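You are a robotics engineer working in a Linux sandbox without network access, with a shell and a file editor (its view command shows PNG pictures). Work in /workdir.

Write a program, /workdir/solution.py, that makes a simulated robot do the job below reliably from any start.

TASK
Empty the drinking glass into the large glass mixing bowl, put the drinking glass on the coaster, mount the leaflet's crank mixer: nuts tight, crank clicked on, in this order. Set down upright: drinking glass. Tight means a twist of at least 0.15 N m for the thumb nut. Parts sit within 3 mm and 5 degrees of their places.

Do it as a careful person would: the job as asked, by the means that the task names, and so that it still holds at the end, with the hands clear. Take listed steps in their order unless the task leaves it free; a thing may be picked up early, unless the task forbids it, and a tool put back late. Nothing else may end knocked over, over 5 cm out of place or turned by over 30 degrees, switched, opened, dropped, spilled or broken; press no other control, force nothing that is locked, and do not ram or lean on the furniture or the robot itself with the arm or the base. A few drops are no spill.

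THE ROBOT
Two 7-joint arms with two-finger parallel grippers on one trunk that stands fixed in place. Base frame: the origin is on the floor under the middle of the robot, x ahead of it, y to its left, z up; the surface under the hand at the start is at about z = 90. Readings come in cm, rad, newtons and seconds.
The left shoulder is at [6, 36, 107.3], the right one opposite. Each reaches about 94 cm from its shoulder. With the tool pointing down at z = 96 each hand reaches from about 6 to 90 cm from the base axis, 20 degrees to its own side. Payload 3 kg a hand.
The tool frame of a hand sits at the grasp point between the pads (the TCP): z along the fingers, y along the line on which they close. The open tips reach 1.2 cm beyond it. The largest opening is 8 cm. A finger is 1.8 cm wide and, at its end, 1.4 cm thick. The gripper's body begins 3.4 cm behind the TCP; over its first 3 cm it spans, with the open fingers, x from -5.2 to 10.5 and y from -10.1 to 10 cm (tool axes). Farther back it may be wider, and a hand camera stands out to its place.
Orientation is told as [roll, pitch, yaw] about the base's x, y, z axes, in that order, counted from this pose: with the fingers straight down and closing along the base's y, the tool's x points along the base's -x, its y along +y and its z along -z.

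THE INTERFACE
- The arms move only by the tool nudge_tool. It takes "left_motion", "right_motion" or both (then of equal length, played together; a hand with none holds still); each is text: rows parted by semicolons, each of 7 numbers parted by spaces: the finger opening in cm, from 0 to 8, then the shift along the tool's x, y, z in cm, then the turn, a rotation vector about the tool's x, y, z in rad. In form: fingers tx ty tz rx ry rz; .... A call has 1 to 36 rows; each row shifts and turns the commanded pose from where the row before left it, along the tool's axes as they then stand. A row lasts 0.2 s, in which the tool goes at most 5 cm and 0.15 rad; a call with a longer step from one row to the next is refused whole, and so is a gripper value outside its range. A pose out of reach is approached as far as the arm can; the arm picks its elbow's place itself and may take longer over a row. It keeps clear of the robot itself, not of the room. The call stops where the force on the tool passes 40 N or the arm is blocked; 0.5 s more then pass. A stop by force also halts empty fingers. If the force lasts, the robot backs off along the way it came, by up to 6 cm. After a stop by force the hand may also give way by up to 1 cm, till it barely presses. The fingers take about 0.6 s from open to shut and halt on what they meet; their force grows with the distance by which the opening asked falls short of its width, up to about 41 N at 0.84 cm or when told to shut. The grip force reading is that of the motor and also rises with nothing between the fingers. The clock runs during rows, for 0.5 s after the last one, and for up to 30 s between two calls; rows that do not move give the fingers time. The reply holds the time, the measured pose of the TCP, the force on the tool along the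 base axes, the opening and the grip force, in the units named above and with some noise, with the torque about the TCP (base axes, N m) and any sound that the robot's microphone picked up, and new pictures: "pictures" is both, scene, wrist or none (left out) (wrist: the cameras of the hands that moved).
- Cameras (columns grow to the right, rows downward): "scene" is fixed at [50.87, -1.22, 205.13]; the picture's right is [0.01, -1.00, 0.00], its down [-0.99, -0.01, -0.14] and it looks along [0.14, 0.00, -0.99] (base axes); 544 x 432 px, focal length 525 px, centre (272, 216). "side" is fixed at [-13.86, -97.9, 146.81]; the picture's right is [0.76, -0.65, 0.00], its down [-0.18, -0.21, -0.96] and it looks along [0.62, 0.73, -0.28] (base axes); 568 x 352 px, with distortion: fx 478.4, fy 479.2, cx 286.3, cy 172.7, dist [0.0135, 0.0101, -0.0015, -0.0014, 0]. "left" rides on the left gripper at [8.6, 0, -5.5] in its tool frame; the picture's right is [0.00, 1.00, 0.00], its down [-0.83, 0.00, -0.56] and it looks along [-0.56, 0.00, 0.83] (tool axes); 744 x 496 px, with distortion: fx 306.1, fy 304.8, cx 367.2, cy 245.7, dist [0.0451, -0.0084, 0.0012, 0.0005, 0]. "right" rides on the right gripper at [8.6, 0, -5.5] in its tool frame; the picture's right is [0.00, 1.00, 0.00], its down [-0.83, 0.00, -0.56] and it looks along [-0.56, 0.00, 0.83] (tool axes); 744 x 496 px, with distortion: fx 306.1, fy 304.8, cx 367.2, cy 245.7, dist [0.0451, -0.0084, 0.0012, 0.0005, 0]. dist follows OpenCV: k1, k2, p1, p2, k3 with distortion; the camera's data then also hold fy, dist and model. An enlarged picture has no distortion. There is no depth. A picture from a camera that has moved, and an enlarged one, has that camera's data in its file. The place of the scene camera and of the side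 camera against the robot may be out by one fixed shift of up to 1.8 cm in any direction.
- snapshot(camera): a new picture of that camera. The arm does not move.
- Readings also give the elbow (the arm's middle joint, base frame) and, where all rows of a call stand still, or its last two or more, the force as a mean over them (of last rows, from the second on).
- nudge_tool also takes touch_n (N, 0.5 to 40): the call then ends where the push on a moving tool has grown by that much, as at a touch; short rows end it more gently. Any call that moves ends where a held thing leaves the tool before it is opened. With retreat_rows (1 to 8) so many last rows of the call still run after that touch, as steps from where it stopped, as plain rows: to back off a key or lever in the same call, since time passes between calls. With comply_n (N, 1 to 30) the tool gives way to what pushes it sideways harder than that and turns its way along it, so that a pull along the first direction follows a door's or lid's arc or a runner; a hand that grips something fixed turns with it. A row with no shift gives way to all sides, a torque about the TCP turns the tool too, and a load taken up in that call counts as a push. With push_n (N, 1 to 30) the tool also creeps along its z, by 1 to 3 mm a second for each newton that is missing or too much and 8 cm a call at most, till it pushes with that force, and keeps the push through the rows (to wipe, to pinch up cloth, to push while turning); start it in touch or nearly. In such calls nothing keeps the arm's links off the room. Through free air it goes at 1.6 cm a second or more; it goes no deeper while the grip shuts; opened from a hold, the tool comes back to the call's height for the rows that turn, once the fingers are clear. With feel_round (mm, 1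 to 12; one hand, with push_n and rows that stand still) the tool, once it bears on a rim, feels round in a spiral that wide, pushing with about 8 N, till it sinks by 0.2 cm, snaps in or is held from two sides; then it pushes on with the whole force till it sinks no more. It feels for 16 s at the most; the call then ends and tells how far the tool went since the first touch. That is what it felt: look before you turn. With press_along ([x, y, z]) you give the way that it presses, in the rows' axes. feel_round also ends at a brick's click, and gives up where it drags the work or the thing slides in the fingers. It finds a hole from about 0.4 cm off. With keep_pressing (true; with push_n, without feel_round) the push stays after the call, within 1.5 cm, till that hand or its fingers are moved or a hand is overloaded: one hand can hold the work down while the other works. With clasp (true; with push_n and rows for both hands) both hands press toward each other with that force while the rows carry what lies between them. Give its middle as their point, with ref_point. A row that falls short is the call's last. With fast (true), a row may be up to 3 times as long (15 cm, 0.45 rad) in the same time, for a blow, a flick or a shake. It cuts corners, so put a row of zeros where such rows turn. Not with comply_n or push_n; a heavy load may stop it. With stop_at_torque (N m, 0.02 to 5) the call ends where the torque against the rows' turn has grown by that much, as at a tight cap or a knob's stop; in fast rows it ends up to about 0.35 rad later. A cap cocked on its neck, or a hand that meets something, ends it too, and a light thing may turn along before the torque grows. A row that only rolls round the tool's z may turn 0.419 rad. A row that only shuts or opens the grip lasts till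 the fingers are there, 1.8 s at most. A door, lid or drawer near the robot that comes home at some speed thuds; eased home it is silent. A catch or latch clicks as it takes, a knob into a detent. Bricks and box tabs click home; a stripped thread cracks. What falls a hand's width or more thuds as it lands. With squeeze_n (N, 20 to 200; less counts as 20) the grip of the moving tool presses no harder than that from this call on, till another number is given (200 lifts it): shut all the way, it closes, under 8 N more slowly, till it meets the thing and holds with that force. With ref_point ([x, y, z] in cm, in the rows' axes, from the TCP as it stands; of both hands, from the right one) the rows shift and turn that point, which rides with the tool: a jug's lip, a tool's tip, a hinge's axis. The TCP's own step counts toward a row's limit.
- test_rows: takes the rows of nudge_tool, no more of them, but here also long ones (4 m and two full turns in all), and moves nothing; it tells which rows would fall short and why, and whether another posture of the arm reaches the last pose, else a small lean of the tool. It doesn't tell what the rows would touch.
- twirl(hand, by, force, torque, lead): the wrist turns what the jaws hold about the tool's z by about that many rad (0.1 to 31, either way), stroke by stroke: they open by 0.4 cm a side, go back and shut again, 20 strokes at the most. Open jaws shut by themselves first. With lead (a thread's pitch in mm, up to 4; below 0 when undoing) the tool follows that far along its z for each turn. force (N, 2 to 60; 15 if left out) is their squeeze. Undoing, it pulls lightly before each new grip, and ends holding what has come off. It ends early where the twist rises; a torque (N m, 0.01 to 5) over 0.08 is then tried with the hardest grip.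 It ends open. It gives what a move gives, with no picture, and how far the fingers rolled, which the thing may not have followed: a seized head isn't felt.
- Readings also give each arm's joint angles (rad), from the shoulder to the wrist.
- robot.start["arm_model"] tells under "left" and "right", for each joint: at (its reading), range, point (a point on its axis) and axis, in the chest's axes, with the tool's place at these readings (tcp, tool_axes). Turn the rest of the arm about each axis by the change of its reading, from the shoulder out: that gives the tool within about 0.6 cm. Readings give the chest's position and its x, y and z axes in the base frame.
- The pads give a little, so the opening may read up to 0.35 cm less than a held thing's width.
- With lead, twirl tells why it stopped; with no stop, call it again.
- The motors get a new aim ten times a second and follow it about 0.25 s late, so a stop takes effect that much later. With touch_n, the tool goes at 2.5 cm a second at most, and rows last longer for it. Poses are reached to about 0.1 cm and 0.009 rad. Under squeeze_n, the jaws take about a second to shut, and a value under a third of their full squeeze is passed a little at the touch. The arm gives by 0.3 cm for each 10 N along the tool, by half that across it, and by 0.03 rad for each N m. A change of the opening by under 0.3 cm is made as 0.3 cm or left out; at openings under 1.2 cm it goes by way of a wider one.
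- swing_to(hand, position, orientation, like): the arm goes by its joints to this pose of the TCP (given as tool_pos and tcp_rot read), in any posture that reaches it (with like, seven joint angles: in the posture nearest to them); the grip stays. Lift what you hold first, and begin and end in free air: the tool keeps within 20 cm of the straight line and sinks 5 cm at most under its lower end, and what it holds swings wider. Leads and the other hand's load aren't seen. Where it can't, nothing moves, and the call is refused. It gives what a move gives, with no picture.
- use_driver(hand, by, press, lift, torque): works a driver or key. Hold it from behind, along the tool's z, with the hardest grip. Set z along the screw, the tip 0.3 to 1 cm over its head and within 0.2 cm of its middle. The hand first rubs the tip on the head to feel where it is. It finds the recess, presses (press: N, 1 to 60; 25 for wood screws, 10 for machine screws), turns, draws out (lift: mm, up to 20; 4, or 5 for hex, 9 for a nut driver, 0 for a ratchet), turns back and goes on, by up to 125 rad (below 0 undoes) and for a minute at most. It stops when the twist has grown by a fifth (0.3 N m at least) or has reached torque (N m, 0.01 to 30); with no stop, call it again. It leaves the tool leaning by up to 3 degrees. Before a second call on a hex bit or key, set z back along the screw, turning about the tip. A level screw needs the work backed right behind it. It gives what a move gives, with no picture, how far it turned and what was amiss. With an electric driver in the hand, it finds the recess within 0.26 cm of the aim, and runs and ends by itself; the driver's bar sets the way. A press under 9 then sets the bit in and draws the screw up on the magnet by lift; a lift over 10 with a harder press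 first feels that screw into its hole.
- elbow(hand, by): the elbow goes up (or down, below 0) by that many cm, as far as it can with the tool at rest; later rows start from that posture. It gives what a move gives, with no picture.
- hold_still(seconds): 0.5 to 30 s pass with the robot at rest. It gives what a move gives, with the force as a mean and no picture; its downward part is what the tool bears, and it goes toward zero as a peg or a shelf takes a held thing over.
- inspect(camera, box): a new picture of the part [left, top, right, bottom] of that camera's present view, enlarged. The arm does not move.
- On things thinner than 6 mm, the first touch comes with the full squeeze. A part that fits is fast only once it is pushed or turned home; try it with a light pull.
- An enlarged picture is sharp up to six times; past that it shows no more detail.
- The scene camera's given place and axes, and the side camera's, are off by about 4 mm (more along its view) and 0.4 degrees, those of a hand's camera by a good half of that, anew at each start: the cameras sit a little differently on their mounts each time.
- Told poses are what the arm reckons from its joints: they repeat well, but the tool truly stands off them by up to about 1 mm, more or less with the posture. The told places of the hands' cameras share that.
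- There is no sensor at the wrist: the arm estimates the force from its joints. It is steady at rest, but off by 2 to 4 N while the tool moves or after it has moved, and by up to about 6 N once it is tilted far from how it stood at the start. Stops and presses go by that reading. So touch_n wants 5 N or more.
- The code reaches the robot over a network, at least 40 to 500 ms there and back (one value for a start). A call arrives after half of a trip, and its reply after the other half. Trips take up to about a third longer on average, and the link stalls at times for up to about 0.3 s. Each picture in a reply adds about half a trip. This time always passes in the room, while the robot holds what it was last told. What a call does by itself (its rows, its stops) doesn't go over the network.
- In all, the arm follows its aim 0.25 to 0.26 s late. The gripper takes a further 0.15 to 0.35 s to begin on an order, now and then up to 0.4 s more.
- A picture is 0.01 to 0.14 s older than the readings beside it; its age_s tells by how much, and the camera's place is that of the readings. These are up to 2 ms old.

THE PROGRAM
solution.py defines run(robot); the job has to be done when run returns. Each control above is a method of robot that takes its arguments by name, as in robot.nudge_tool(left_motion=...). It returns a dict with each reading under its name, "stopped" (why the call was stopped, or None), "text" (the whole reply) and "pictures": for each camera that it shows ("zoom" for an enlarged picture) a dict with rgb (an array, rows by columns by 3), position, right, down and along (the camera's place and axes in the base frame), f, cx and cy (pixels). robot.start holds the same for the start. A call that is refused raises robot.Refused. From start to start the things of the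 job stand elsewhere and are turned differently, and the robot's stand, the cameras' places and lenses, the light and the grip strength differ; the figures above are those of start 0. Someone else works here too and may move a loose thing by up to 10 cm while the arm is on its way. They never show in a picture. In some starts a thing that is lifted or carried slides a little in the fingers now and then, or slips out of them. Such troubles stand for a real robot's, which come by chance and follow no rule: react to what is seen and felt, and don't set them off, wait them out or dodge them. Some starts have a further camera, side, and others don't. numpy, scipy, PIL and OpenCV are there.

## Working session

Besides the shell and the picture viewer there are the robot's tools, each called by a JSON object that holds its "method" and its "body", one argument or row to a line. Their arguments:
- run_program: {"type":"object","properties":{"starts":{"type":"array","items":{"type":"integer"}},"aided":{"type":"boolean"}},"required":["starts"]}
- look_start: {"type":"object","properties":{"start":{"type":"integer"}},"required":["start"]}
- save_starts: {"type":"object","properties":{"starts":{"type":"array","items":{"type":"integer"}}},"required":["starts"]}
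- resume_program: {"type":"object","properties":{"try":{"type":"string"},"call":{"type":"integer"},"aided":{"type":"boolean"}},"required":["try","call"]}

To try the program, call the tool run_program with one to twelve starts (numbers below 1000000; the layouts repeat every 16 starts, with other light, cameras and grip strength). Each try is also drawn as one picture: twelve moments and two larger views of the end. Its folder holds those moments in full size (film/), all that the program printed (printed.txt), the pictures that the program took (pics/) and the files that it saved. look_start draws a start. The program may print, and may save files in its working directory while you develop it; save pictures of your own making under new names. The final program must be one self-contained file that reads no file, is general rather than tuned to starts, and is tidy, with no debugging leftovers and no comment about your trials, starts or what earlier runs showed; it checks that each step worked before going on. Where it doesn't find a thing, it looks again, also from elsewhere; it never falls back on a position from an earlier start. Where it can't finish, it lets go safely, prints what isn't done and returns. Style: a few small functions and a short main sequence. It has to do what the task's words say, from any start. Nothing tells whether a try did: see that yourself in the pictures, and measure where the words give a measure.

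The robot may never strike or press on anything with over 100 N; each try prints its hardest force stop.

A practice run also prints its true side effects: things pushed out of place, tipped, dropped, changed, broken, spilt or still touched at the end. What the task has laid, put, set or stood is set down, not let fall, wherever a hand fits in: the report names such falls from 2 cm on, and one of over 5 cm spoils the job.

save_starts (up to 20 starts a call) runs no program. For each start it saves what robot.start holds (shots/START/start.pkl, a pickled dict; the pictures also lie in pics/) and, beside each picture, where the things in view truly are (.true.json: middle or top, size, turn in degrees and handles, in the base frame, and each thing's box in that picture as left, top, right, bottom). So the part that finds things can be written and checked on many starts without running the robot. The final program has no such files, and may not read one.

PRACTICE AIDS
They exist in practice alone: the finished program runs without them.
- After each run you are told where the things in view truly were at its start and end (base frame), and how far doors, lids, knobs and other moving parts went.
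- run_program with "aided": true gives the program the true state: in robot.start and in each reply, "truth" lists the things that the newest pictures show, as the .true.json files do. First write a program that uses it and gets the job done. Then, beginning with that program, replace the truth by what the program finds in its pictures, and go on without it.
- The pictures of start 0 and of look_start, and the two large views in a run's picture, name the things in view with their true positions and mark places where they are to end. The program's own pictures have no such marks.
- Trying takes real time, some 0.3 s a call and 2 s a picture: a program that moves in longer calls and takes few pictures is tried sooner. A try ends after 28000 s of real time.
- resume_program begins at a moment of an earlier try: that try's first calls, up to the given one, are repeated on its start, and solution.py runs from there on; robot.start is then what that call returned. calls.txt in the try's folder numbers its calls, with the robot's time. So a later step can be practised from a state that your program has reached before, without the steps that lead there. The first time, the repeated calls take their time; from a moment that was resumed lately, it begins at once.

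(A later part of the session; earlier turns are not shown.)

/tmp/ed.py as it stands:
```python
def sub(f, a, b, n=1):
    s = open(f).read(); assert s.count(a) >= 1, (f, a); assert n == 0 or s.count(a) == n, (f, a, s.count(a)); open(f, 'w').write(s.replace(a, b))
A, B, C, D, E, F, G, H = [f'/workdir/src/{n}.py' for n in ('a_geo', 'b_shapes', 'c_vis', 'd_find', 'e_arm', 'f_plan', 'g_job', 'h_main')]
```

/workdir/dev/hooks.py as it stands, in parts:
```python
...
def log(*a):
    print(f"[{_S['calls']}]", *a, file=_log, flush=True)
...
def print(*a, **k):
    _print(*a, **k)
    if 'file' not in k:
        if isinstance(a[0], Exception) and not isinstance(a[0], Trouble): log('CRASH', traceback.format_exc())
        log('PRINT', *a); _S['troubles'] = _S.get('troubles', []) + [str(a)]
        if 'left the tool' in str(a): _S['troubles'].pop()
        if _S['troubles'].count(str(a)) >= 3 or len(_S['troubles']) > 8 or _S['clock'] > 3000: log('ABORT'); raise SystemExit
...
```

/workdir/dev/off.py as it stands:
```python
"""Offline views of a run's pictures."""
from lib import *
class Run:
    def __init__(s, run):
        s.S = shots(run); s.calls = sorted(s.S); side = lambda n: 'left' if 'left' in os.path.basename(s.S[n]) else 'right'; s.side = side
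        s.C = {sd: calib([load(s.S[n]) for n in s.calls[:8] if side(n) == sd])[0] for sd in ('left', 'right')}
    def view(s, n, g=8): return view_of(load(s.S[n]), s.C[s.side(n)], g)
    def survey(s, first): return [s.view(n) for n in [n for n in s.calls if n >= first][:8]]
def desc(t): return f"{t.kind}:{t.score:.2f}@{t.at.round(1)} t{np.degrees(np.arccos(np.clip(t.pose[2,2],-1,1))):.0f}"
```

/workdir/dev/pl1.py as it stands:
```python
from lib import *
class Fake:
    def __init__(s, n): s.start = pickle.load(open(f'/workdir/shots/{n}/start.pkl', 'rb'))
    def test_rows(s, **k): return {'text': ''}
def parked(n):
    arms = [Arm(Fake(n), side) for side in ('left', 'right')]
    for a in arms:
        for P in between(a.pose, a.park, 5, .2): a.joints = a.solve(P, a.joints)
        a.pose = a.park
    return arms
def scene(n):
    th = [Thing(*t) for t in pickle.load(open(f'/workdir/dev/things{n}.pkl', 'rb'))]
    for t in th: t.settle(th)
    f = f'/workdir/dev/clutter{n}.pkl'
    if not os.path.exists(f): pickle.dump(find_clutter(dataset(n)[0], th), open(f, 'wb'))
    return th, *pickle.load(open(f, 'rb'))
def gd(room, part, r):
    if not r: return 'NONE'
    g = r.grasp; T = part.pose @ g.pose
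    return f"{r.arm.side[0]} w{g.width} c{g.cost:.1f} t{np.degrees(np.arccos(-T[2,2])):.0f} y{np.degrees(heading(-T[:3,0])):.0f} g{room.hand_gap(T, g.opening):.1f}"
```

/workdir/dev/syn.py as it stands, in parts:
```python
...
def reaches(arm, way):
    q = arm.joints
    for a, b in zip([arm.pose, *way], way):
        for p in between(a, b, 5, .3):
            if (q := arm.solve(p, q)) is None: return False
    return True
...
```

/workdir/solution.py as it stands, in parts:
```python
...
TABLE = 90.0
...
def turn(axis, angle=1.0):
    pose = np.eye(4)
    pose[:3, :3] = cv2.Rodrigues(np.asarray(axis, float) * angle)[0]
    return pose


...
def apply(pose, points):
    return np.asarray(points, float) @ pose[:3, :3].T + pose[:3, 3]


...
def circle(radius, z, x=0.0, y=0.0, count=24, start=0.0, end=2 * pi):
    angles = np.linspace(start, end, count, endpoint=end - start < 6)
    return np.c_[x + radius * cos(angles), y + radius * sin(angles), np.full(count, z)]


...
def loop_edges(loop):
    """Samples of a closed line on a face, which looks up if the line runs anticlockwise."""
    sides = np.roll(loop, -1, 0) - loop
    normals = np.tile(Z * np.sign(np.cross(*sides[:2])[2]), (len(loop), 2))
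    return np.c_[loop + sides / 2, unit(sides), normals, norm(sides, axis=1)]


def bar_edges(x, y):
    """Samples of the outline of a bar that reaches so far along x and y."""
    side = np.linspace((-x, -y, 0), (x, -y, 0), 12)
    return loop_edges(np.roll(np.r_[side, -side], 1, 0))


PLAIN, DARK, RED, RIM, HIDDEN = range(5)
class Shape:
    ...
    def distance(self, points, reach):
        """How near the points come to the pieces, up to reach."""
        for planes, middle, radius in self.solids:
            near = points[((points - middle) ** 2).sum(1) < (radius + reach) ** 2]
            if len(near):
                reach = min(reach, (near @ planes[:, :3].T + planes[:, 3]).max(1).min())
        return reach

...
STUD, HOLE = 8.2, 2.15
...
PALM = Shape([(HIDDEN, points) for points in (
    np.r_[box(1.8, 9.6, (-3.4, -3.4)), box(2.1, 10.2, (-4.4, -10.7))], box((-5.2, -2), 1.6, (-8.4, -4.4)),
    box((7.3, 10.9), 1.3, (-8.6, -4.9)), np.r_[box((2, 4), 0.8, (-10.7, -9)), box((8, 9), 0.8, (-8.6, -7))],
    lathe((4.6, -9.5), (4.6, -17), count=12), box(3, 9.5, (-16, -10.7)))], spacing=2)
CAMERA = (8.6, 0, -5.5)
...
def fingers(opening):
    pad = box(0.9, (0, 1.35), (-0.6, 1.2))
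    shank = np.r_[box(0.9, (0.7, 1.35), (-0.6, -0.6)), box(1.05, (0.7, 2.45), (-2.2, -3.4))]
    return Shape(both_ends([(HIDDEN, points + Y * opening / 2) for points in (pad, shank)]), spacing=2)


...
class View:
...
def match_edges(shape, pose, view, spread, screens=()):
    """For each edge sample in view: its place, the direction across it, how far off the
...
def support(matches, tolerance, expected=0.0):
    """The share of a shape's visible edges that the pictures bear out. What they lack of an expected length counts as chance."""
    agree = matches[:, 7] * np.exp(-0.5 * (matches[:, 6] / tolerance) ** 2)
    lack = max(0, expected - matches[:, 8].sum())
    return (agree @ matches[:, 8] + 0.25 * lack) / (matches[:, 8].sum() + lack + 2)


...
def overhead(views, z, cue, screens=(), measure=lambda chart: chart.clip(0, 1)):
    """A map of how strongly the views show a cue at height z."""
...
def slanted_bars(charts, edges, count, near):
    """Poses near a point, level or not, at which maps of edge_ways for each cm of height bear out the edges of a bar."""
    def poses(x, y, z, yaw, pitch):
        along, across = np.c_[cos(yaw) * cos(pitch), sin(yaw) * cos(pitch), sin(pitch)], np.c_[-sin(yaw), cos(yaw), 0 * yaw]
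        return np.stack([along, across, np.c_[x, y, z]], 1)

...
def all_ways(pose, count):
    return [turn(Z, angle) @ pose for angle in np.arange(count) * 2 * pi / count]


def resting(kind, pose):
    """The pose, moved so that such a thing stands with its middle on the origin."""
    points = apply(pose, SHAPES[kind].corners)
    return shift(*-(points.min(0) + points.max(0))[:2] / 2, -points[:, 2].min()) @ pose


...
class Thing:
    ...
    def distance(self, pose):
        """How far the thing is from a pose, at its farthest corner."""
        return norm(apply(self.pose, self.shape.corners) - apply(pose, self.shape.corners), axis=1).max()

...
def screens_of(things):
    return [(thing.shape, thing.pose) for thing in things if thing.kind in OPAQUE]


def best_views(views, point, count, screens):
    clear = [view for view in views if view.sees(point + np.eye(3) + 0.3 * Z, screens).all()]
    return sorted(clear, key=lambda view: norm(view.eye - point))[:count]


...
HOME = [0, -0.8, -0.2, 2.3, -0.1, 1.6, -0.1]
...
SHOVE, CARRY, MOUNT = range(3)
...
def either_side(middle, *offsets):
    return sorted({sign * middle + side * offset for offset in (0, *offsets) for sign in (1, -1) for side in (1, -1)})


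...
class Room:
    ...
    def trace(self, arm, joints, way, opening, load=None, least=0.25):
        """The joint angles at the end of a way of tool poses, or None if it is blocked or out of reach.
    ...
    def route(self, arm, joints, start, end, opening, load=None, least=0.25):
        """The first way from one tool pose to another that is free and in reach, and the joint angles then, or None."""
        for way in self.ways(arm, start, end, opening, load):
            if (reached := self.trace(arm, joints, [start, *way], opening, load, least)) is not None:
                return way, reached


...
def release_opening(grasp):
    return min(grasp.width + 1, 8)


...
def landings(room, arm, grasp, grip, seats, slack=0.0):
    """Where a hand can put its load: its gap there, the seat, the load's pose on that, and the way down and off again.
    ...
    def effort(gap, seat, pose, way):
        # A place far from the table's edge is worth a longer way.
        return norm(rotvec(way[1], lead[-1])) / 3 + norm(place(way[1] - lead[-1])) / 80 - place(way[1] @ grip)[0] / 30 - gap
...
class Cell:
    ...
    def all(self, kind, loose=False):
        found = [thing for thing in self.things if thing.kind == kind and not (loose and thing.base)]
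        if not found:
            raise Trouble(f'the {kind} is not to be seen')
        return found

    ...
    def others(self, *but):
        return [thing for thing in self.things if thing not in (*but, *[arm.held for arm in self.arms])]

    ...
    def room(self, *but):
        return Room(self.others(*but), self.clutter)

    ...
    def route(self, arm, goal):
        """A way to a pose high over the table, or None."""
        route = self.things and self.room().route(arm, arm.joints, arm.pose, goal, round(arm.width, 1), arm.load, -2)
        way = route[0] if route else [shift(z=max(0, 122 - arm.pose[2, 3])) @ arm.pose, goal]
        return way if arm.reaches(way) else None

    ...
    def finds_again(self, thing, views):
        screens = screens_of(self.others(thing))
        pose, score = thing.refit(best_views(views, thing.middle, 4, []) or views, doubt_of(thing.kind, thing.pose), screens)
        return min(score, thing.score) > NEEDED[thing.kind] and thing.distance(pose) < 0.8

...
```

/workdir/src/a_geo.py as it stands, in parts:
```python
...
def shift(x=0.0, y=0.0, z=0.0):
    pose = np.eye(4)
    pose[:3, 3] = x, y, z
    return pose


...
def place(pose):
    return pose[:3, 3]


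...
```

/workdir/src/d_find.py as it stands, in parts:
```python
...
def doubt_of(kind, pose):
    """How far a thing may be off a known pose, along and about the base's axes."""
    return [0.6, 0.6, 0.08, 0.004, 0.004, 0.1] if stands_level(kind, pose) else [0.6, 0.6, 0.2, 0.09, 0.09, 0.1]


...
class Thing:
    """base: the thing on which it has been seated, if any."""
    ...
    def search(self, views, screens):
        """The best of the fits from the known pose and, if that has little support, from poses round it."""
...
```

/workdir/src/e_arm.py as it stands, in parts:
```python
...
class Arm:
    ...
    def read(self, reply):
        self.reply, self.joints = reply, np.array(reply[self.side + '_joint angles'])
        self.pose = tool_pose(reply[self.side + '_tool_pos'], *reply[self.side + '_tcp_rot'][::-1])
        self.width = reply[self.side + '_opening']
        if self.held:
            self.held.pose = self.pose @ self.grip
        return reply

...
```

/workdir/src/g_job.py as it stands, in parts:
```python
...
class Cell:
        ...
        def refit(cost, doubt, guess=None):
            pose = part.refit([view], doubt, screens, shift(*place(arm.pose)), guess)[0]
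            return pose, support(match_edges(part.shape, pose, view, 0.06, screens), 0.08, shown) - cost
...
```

```bash
cd /workdir; for s in 96 97 98 99 100 101 102 103 104 105 106 107; do python - <<EOF
import re
L=open('runs/033_start$s/log.txt').read().split('==== step 1 ')[1].split('==== step 2')[0].split('\n')
f=lambda l:re.sub(r'\s+',' ',re.search(r'ERR (\[.*?\])',l).group(1))
c=[l for l in L if 'meas coaster' in l][-1]; h=[l for l in L if 'held glass' in l]; o=[l for l in L if 'lowered' in l][-1]; m=[l for l in L if 'meas glass' in l][-1]; y=[l for l in L if 'lower glass' in l][-1]
print($s,'coaster',f(c),'hover',f(h[-2]),'down',f(h[-1]),'off',re.sub(r'\s+',' ',re.search(r'off (\[.*?\])',o).group(1)),'after',f(m),y[-16:])
EOF
done; awk 'length > 130' src/*.py | wc -l; awk 'length > 120' src/*.py | wc -l; sed -n 1,60p src/a_geo.py
```

```text
96 coaster [-0.04 0.21 0. ] hover [-0.03 -0.01 -0.2 ] down [ 0.03 -0.07 -0.16] off [ 0.08 0.02 -0.16] after [ 0.11 -0.02 0. ]  lean 0 yaw -180
97 coaster [ 0.2 -0.11 0. ] hover [-0.08 -0.2 -0.11] down [-0.01 -0.21 -0.12] off [-0.01 -0. -0.12] after [-0.03 -0.24 0. ]  lean 0 yaw -179
98 coaster [-0.04 0. 0. ] hover [-0.14 0.14 -0.06] down [-0.09 0.19 -0.04] off [ 0.06 -0.03 -0.04] after [-0.11 0.22 0. ]  lean 1 yaw -180
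99 coaster [ 0.02 -0.03 0. ] hover [-0.04 -0.14 -0.04] down [-0.03 -0.11 -0.05] off [ 0.08 0.01 -0.05] after [ 0.07 -0.09 -0. ] ] lean 6 yaw 180
100 coaster [ 0.13 -0.05 0. ] hover [-0.18 0. -0.16] down [-0.15 -0.07 -0.16] off [ 0.05 -0.03 -0.16] after [-0.14 -0.07 0. ] ] lean 1 yaw 180
101 coaster [ 0.04 -0.12 0. ] hover [-0.01 -0.14 -0.04] down [-0.03 -0.12 -0.05] off [ 0.04 -0. -0.05] after [-0.08 -0.14 0. ]  lean 0 yaw -180
102 coaster [0.09 0.15 0. ] hover [-0.1 0.07 -0.09] down [-0.09 0.07 -0.07] off [ 0.04 0.02 -0.07] after [-0.14 -0.02 0. ] ] lean 1 yaw 166
103 coaster [ 0.25 -0.04 0. ] hover [-0.1 0.09 -0.07] down [-0.07 0.06 -0.03] off [ 0.11 -0.03 -0.03] after [-0.16 0.09 0. ] ] lean 0 yaw 150
104 coaster [-0.13 -0. 0. ] hover [ 0.04 0.18 -0.15] down [ 0.02 0.14 -0.13] off [ 0.08 0.04 -0.13] after [0.14 0.15 0. ] ] lean 0 yaw 165
105 coaster [ 0.02 -0.05 0. ] hover [-0.03 0.05 -0.22] down [-0.01 -0.03 -0.19] off [ 0.1 -0. -0.19] after [ 0.18 -0.06 -0. ] ] lean 0 yaw 164
106 coaster [-0.23 0.11 0. ] hover [ 0.08 -0.04 -0.19] down [ 0.14 -0.11 -0.15] off [ 0.06 0.07 -0.15] after [ 0.09 -0.24 0. ] ] lean 1 yaw 150
107 coaster [-0.09 0.2 0. ] hover [ 0.14 -0.08 -0.21] down [ 0.06 -0.06 -0.13] off [ 0.06 -0.05 -0.13] after [ 0.18 -0.06 0. ] ] lean 0 yaw 180
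8
56
"""Pours the glass into the bowl, sets it on the coaster and mounts the crank mixer.

Lengths are in cm and angles in rad. A pose is a 4 x 4 matrix in the base frame.
Things are found by fitting their shapes to the pictures of the hand cameras.
"""
from collections import namedtuple
from functools import lru_cache
from itertools import accumulate, compress, product

import cv2
import numpy as np
from numpy import cos, pi, radians, sin
from numpy.linalg import inv, norm
from scipy.ndimage import map_coordinates
from scipy.spatial import ConvexHull, cKDTree

TABLE = 90.0
X, Y, Z = np.eye(3)


class Trouble(Exception):
    """A step did not work."""


# ---------------------------------------------------------------- poses

def turn(axis, angle=1.0):
    pose = np.eye(4)
    pose[:3, :3] = cv2.Rodrigues(np.asarray(axis, float) * angle)[0]
    return pose


def shift(x=0.0, y=0.0, z=0.0):
    pose = np.eye(4)
    pose[:3, 3] = x, y, z
    return pose


def frame(axes, origin):
    return np.r_[np.transpose([*axes, origin]), [[0, 0, 0, 1]]]


def about(point, pose):
    return shift(*point) @ pose @ shift(*-np.asarray(point, float))


def apply(pose, points):
    return np.asarray(points, float) @ pose[:3, :3].T + pose[:3, 3]


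def place(pose):
    return pose[:3, 3]


def rotvec(pose, start=np.eye(4)):
    return cv2.Rodrigues(pose[:3, :3] @ start[:3, :3].T)[0].ravel()


def heading(vector):
    return np.arctan2(vector[1], vector[0])
```

```bash
cd /workdir/dev; cat > /tmp/c1.py <<'EOF'
import sys; sys.path.insert(0,'/workdir/dev')
from off import *
import re
T={96:(82.5,-35.5),97:(69.9,-18.3),98:(74.6,-36.8),99:(85.4,-27.7),100:(72.5,-19.7),101:(79.8,-32.4),102:(77.7,-36.8),103:(68.5,-37.2),104:(71.2,-27.1),105:(69.6,-28.4),106:(80.2,-28.1),107:(75.0,-31.7)}
for s,t in T.items():
    r=Run(f'033_start{s}'); out=[]
    for n in r.calls[8:12]:
        v=r.view(n); c=Thing('coaster',shift(t[0]+.15,t[1]-.15,90)); p,sc=c.refit([v],doubt_of('coaster',c.pose),[])
        out.append('%s %.2f'%((place(p)[:2]-t).round(2),sc))
    print(s,' | '.join(out))
EOF
OMP_NUM_THREADS=1 timeout 200 python /tmp/c1.py
```

```text
96 [0.   0.06] 0.68 | [-0.02  0.06] 0.40 | [ 0.2  -0.06] 0.20 | [0.16 0.19] 0.18
97 [ 0.2  -0.19] 0.85 | [ 0.2  -0.24] 0.87 | [ 0.19 -0.22] 0.86 | [ 0.19 -0.18] 0.81
98 [0.05 0.18] 0.66 | [0.05 0.12] 0.52 | [0.06 0.07] 0.51 | [0.04 0.04] 0.46
99 [ 0.07 -0.08] 0.70 | [-0.08 -0.09] 0.62 | [ 0.08 -0.14] 0.63 | [0.22 0.12] 0.18
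100 [ 0.04 -0.08] 0.80 | [-0.   -0.07] 0.82 | [ 0.01 -0.08] 0.80 | [ 0.01 -0.09] 0.81
101 [ 0.07 -0.15] 0.84 | [ 0.08 -0.17] 0.84 | [ 0.06 -0.1 ] 0.83 | [ 0.02 -0.1 ] 0.81
102 [ 0.21 -0.04] 0.85 | [ 0.18 -0.05] 0.85 | [ 0.19 -0.05] 0.85 | [ 0.18 -0.02] 0.84
103 [ 0.11 -0.08] 0.85 | [ 0.08 -0.06] 0.83 | [ 0.08 -0.09] 0.82 | [ 0.11 -0.05] 0.83
104 [0.09 0.02] 0.80 | [0.09 0.02] 0.83 | [0.12 0.03] 0.82 | [0.07 0.06] 0.72
105 [ 0.09 -0.03] 0.76 | [ 0.13 -0.05] 0.83 | [ 0.15 -0.08] 0.84 | [ 0.11 -0.07] 0.76
106 [0.14 0.04] 0.75 | [0.17 0.02] 0.75 | [0.18 0.03] 0.77 | [ 0.16 -0.01] 0.72
107 [ 0.14 -0.04] 0.70 | [ 0.14 -0.05] 0.72 | [ 0.16 -0.04] 0.74 | [ 0.18 -0.05] 0.72
```

```bash
cd /workdir; awk 'length > 124 {print FILENAME":"FNR": "$0}' src/*.py; cat dev/build.py | head -40
```

```text
src/b_shapes.py:29:     return Shape([(PLAIN, apply(face, box((0.4, 30.6), 21, (-0.1, 0))))], [(PLAIN, apply(face, loop)) for loop in prints * 2],
src/b_shapes.py:41:                                  for inner, low, high in ((10.4, -1, -0.4), (11.65, -2.2, -1)) for start in (-0.36, -0.12, 0.12)]])
src/b_shapes.py:43:                     both_ends([(PLAIN, circle(1.575, 0, HOLE, count=36)), *[(PLAIN, circle(1.575, -1, HOLE, count=36)[::-1])] * 3])),
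src/b_shapes.py:48:                      both_ends([(PLAIN, circle(0.39, 0.4, STUD, count=16)), (PLAIN, circle(0.39, 0, STUD, count=16)[::-1])]) * 5),
src/b_shapes.py:52:                      (PLAIN, lathe((0.25, -3.85), (1.05, -5.5), (1.35, -6.9), (1.35, -8.1), (0.88, -9.2), (0.1, -9.6), count=16))]),
src/b_shapes.py:63:     'crank board': board_shape(13, 15, *[(PLAIN, lathe((0.25, 0.8), (0.25, 1.6), x=-3.5, y=y, count=8)) for y in (-3.5, 3.5)]),
src/c_vis.py:79:     """The share of a shape's visible edges that the pictures bear out. What they lack of an expected length counts as chance."""
src/c_vis.py:105:     return sorted(guesses, key=lambda guess: -support(np.vstack([match_edges(shape, guess, view, 0.3) for view in views]), 0.3, expected))
src/d_find.py:116: FALLEN_NUT = [pose for tilt, count in ((0.78, 8), (pi / 2, 8), (pi, 1)) for pose in all_ways(resting('nut', turn(Y, tilt)), count)]
src/d_find.py:198: BARS = {'bridge': ('white', np.vstack([bar_edges(10.8, 2.4), *[loop_edges(circle(1.6, 0, x, count=16)) for x in (HOLE, -HOLE)]]), -0.5),
src/d_find.py:226:     for bar in slanted_bars(np.dstack([overhead(views, TABLE + z, cue, (), edge_ways) for z in range(17)]), edges, 4, old.at):
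src/d_find.py:299:     return np.vstack([spots * [1, 1, share] + TABLE * Z for share in (0.33, 0.67, 1)]), places[space > min(9, space.max() - 1)]
src/e_arm.py:67:         return {self.side + '_motion': '; '.join(' '.join(f'{value:.4f}' for value in (self.opening, *row)) for row in rows)}
src/e_arm.py:112:             self.read(self.robot.swing_to(hand=self.side, position=place(self.park).tolist(), orientation=[0, 0, 0], like=HOME))
src/f_plan.py:30:                   cost + min(skew, abs(skew - 90)) / 60 + (tip[2, 3] - backs[0]) / 2 + (use == MOUNT) * lean / 100, use, aside)
src/f_plan.py:37:     return min(fingers(grasp.opening).distance(np.r_[points, points + Z, points + 2 * Z], 1), PALM.distance(points, 1)) > 0.22
src/f_plan.py:46:         sets = [grasps(MOUNT, apply(turn(Z, radians(spin)), (0, 11.1 * side, 9.6)), 0.5, [spin], [0], [-skew * side], spare=3)
src/f_plan.py:49:         sets = [*[grasps(MOUNT, (x, 0, 0), 4.8, (0, 180), either_side(0, 20), cost=abs(x) / 8, spare=2.2) for x in (0, 5, -5)],
src/f_plan.py:53:                 *[grasps(CARRY, apply(turn(Z, radians(angle)), (11.9, 0, z)), 0.6, (angle + 90, angle - 90), either_side(lean))
src/f_plan.py:69:                 grasps(CARRY, (5.6, 0, 3.6), 2.35, either_side(90, 10, 20), either_side(75, 8, 16, 24, 32), backs=(0.3, 0.6)),
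src/f_plan.py:90:         self.points = np.vstack([clutter, *[apply(thing.pose, thing.shape.cloud) for thing in things if thing not in handled]])
src/f_plan.py:91:         self.tree, self.bowls = cKDTree(self.points), [thing for thing in things if thing.kind == 'bowl' and thing not in handled]
src/f_plan.py:92:         self.ceiling = 2 + max(apply(thing.pose, thing.shape.corners)[:, 2].max() for thing in things if thing.kind != 'leaflet')
src/f_plan.py:112:             bowl.shape.hides(apply(inv(bowl.pose) @ part.pose, part.shape.cloud), apply(inv(bowl.pose) @ tool, CAMERA)).mean() < 0.55
src/f_plan.py:135:         """The pose above tool at which the hand and its load pass over a level, or else everything, drawn in to be in reach."""
src/f_plan.py:226:         return [[pose for roll in group for side in (1, -1) for pose in all_ways(resting(part.kind, turn(X, roll * side)), 12)]
src/f_plan.py:267:     for _, seat, pose, way in sorted(landings(room, arm, grasp, grip, seats, slack), key=lambda choice: effort(*choice))[:14]:
src/f_plan.py:269:         if route and room.trace(arm, route[1], way, release_opening(grasp)) is not None and arm.reaches([*lead, *route[0], *way]):
src/f_plan.py:305:                 if lift and plan_delivery(room, arm, lift[1], entry[0] + entry[1] + lift[0], part.shape, grip, grasp, seats, suits):
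src/g_job.py:115:         pose, score = thing.refit(best_views(views, thing.middle, 4, []) or views, doubt_of(thing.kind, thing.pose), screens)
src/g_job.py:198:         return [Seat(base, poses, depth) for poses in sites if all(norm(place(base.pose @ poses[0]) - at) > 2 for at in taken)]
src/g_job.py:338:         return abs(apply(part.pose, part.shape.corners) - apply(goal, part.shape.corners))[:, 2].max() < (1 if staged else 0.45)
src/g_job.py:341:         """Opens the hand and draws it off. A glass that has slipped is wedged by its rim, so the hand first slides down it."""
import sys, glob, base64, pickle, argparse
a = argparse.ArgumentParser(); a.add_argument('--resume'); a.add_argument('--drop'); a.add_argument('--last', type=int, default=99); a.add_argument('--final', action='store_true'); a.add_argument('-v', action='store_true'); a = a.parse_args()
src = ''.join(open(f).read() for f in sorted(glob.glob('/workdir/src/[a-z]_*.py')))
if not a.final:
    st = open(a.resume, 'rb').read() if a.resume else b''
    if st: print('resume at call', pickle.loads(st)['calls'])
    src += f"\n_RESUME = {base64.b64encode(st)!r}\n_LAST = {a.last}\n_VERBOSE = {a.v}\n" + open('/workdir/dev/hooks.py').read()
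    if a.drop: src += f"\n_VARIANTS = {a.drop}\n" + open('/workdir/dev/drop.py').read()
compile(src, 'solution.py', 'exec')
open('/workdir/solution.py', 'w').write(src)
```

```bash
cd /workdir; cp -r src /tmp/src_033; cat > /tmp/e4.py <<'EOF'
exec(open('/tmp/ed.py').read())
def wrap(f, a, b, n):
    sub(f, a + ' ' + b, a + '\n' + ' ' * n + b)
wrap(B, "21, (-0.1, 0))))],", "[(PLAIN, apply(face, loop)) for loop in prints * 2],\n                 [apply", 17)
sub(B, "for loop in prints * 2],\n                 [apply", "for loop in prints * 2], [apply")
wrap(B, "(11.65, -2.2, -1))", "for start in (-0.36", 33)
wrap(B, "circle(1.575, 0, HOLE, count=36)),", "*[(PLAIN, circle(1.575, -1", 31)
wrap(B, "circle(0.39, 0.4, STUD, count=16)),", "(PLAIN, circle(0.39, 0, STUD", 32)
wrap(B, "(0.88, -9.2), (0.1, -9.6),", "count=16))]),", 35)
wrap(B, "x=-3.5, y=y, count=8))", "for y in (-3.5, 3.5)]),", 41)
sub(C, '''"""The share of a shape's visible edges that the pictures bear out. What they lack of an expected length counts as chance."""''',
 '''"""The share of a shape's visible edges that the pictures bear out.

    What these lack of an expected length counts as chance."""''')
sub(C, '''    return sorted(guesses, key=lambda guess: -support(np.vstack([match_edges(shape, guess, view, 0.3) for view in views]), 0.3, expected))
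''', '''    def rough_support(guess):
        return support(np.vstack([match_edges(shape, guess, view, 0.3) for view in views]), 0.3, expected)
    return sorted(guesses, key=rough_support, reverse=True)
''')
wrap(D, "(pi / 2, 8), (pi, 1))", "for pose in all_ways(resting('nut'", 14)
sub(D, '''BARS = {'bridge': ('white', np.vstack([bar_edges(10.8, 2.4), *[loop_edges(circle(1.6, 0, x, count=16)) for x in (HOLE, -HOLE)]]), -0.5),
''', '''BARS = {'bridge': ('white', np.vstack([bar_edges(10.8, 2.4),
                                       *[loop_edges(circle(1.6, 0, x, count=16)) for x in (HOLE, -HOLE)]]), -0.5),
''')
sub(D, '''    for bar in slanted_bars(np.dstack([overhead(views, TABLE + z, cue, (), edge_ways) for z in range(17)]), edges, 4, old.at):
''', '''    charts = np.dstack([overhead(views, TABLE + z, cue, (), edge_ways) for z in range(17)])
    for bar in slanted_bars(charts, edges, 4, old.at):
''')
sub(D, '''    return np.vstack([spots * [1, 1, share] + TABLE * Z for share in (0.33, 0.67, 1)]), places[space > min(9, space.max() - 1)]
''', '''    clutter = np.vstack([spots * [1, 1, share] + TABLE * Z for share in (0.33, 0.67, 1)])
    return clutter, places[space > min(9, space.max() - 1)]
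''')
sub(E, '''        return {self.side + '_motion': '; '.join(' '.join(f'{value:.4f}' for value in (self.opening, *row)) for row in rows)}
''', '''        texts = [' '.join(f'{value:.4f}' for value in (self.opening, *row)) for row in rows]
        return {self.side + '_motion': '; '.join(texts)}
''')
wrap(E, "position=place(self.park).tolist(),", "orientation=[0, 0, 0], like=HOME))", 42)
wrap(F, "+ (use == MOUNT) * lean / 100,", "use, aside)", 18)
sub(F, '''    return min(fingers(grasp.opening).distance(np.r_[points, points + Z, points + 2 * Z], 1), PALM.distance(points, 1)) > 0.22
''', '''    swept = np.r_[points, points + Z, points + 2 * Z]
    return min(fingers(grasp.opening).distance(swept, 1), PALM.distance(points, 1)) > 0.22
''')
sub(F, "[-skew * side], spare=3)\n                for spin", "[-skew * side],\n                       spare=3) for spin")
wrap(F, "cost=abs(x) / 8, spare=2.2)", "for x in (0, 5, -5)],", 18)
sub(F, "(angle + 90, angle - 90), either_side(lean))\n", "(angle + 90, angle - 90),\n                         either_side(lean))\n")
wrap(F, "either_side(75, 8, 16, 24, 32),", "backs=(0.3, 0.6)),", 23)
sub(F, '''        self.points = np.vstack([clutter, *[apply(thing.pose, thing.shape.cloud) for thing in things if thing not in handled]])
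        self.tree, self.bowls = cKDTree(self.points), [thing for thing in things if thing.kind == 'bowl' and thing not in handled]
        self.ceiling = 2 + max(apply(thing.pose, thing.shape.corners)[:, 2].max() for thing in things if thing.kind != 'leaflet')
''', '''        rest = [thing for thing in things if thing not in handled]
        self.points = np.vstack([clutter, *[apply(thing.pose, thing.shape.cloud) for thing in rest]])
        self.tree, self.bowls = cKDTree(self.points), [thing for thing in rest if thing.kind == 'bowl']
        self.ceiling = 2 + max(apply(thing.pose, thing.shape.corners)[:, 2].max()
                               for thing in things if thing.kind != 'leaflet')
''')
wrap(F, "part.shape.cloud),", "apply(inv(bowl.pose) @ tool, CAMERA)).mean() < 0.55", 29)
sub(F, '''"""The pose above tool at which the hand and its load pass over a level, or else everything, drawn in to be in reach."""''',
 '''"""The pose above tool, drawn in to be in reach, at which hand and load pass over a level, or else over all."""''')
sub(F, '''        return [[pose for roll in group for side in (1, -1) for pose in all_ways(resting(part.kind, turn(X, roll * side)), 12)]
                for group in rolls]''', '''        return [[pose for roll in group for side in (1, -1)
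                 for pose in all_ways(resting(part.kind, turn(X, roll * side)), 12)] for group in rolls]''')
sub(F, '''    for _, seat, pose, way in sorted(landings(room, arm, grasp, grip, seats, slack), key=lambda choice: effort(*choice))[:14]:
''', '''    choices = sorted(landings(room, arm, grasp, grip, seats, slack), key=lambda choice: effort(*choice))
    for _, seat, pose, way in choices[:14]:
''')
sub(F, '''        if route and room.trace(arm, route[1], way, release_opening(grasp)) is not None and arm.reaches([*lead, *route[0], *way]):
            if not suits or suits(arm, grip, seat.base.pose @ pose):
''', '''        if route and room.trace(arm, route[1], way, release_opening(grasp)) is not None:
            if arm.reaches([*lead, *route[0], *way]) and (not suits or suits(arm, grip, seat.base.pose @ pose)):
''')
wrap(F, "entry[0] + entry[1] + lift[0],", "part.shape, grip, grasp, seats, suits):", 42)
sub(G, '''        screens = screens_of(self.others(thing))
        pose, score = thing.refit(best_views(views, thing.middle, 4, []) or views, doubt_of(thing.kind, thing.pose), screens)
''', '''        near, screens = best_views(views, thing.middle, 4, []) or views, screens_of(self.others(thing))
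        pose, score = thing.refit(near, doubt_of(thing.kind, thing.pose), screens)
''')
wrap(G, "for poses in sites", "if all(norm(place(base.pose @ poses[0])", 16)
sub(G, '''        return abs(apply(part.pose, part.shape.corners) - apply(goal, part.shape.corners))[:, 2].max() < (1 if staged else 0.45)
''', '''        short = abs(apply(part.pose, part.shape.corners) - apply(goal, part.shape.corners))[:, 2].max()
        return short < (1 if staged else 0.45)
''')
sub(G, '''"""Opens the hand and draws it off. A glass that has slipped is wedged by its rim, so the hand first slides down it."""''',
 '''"""Opens the hand and draws it off. A slipped glass is wedged by its rim, so the hand first slides down it."""''')
EOF
python /tmp/e4.py && awk 'length > 124 {print FILENAME":"FNR}' src/*.py; python dev/build.py --final; python -m pyflakes solution.py 2>&1 | head; cd dev; export OMP_NUM_THREADS=1; (timeout 100 python syn.py "[-8,-6]" > /tmp/a1.txt 2>&1 &); cat reg.py | head -20; timeout 100 python reg.py 033_start96 2>&1 | cut -c1-300; sleep 15; cat /tmp/a1.txt
```

```text
python3.13: No module named pyflakes
"""reg.py runs... : the first survey anew, against the things known after the pour."""
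import sys; sys.path.insert(0, '/workdir/dev')
from refind import *
import warnings
for run in sys.argv[1:]:
    R = Run(run); t0 = time.time(); new = first_things(R)
    try: old = things_of(run, 1)
    except Exception: old = []
    out = []
    for t in old:
        d = min([norm(t.middle - n.middle) for n in new if n.kind == t.kind], default=99)
        if d > 0.7 and t.kind != 'glass': out.append(f'{t.kind} {d:.1f}')
    print(run, '%.0fs' % (time.time() - t0), len(old), len(new), 'min', min((round(t.score - NEEDED[t.kind], 2), t.kind) for t in new), out, flush=True)
033_start96 32s 15 15 min (np.float64(0.01), 'crank board') []
-8 gl br be be ge nu nu cr* cr 10s
-6 gl br be* be [the bowl had to be slid away from the beater] be* be ge nu nu cr* cr 11s
```

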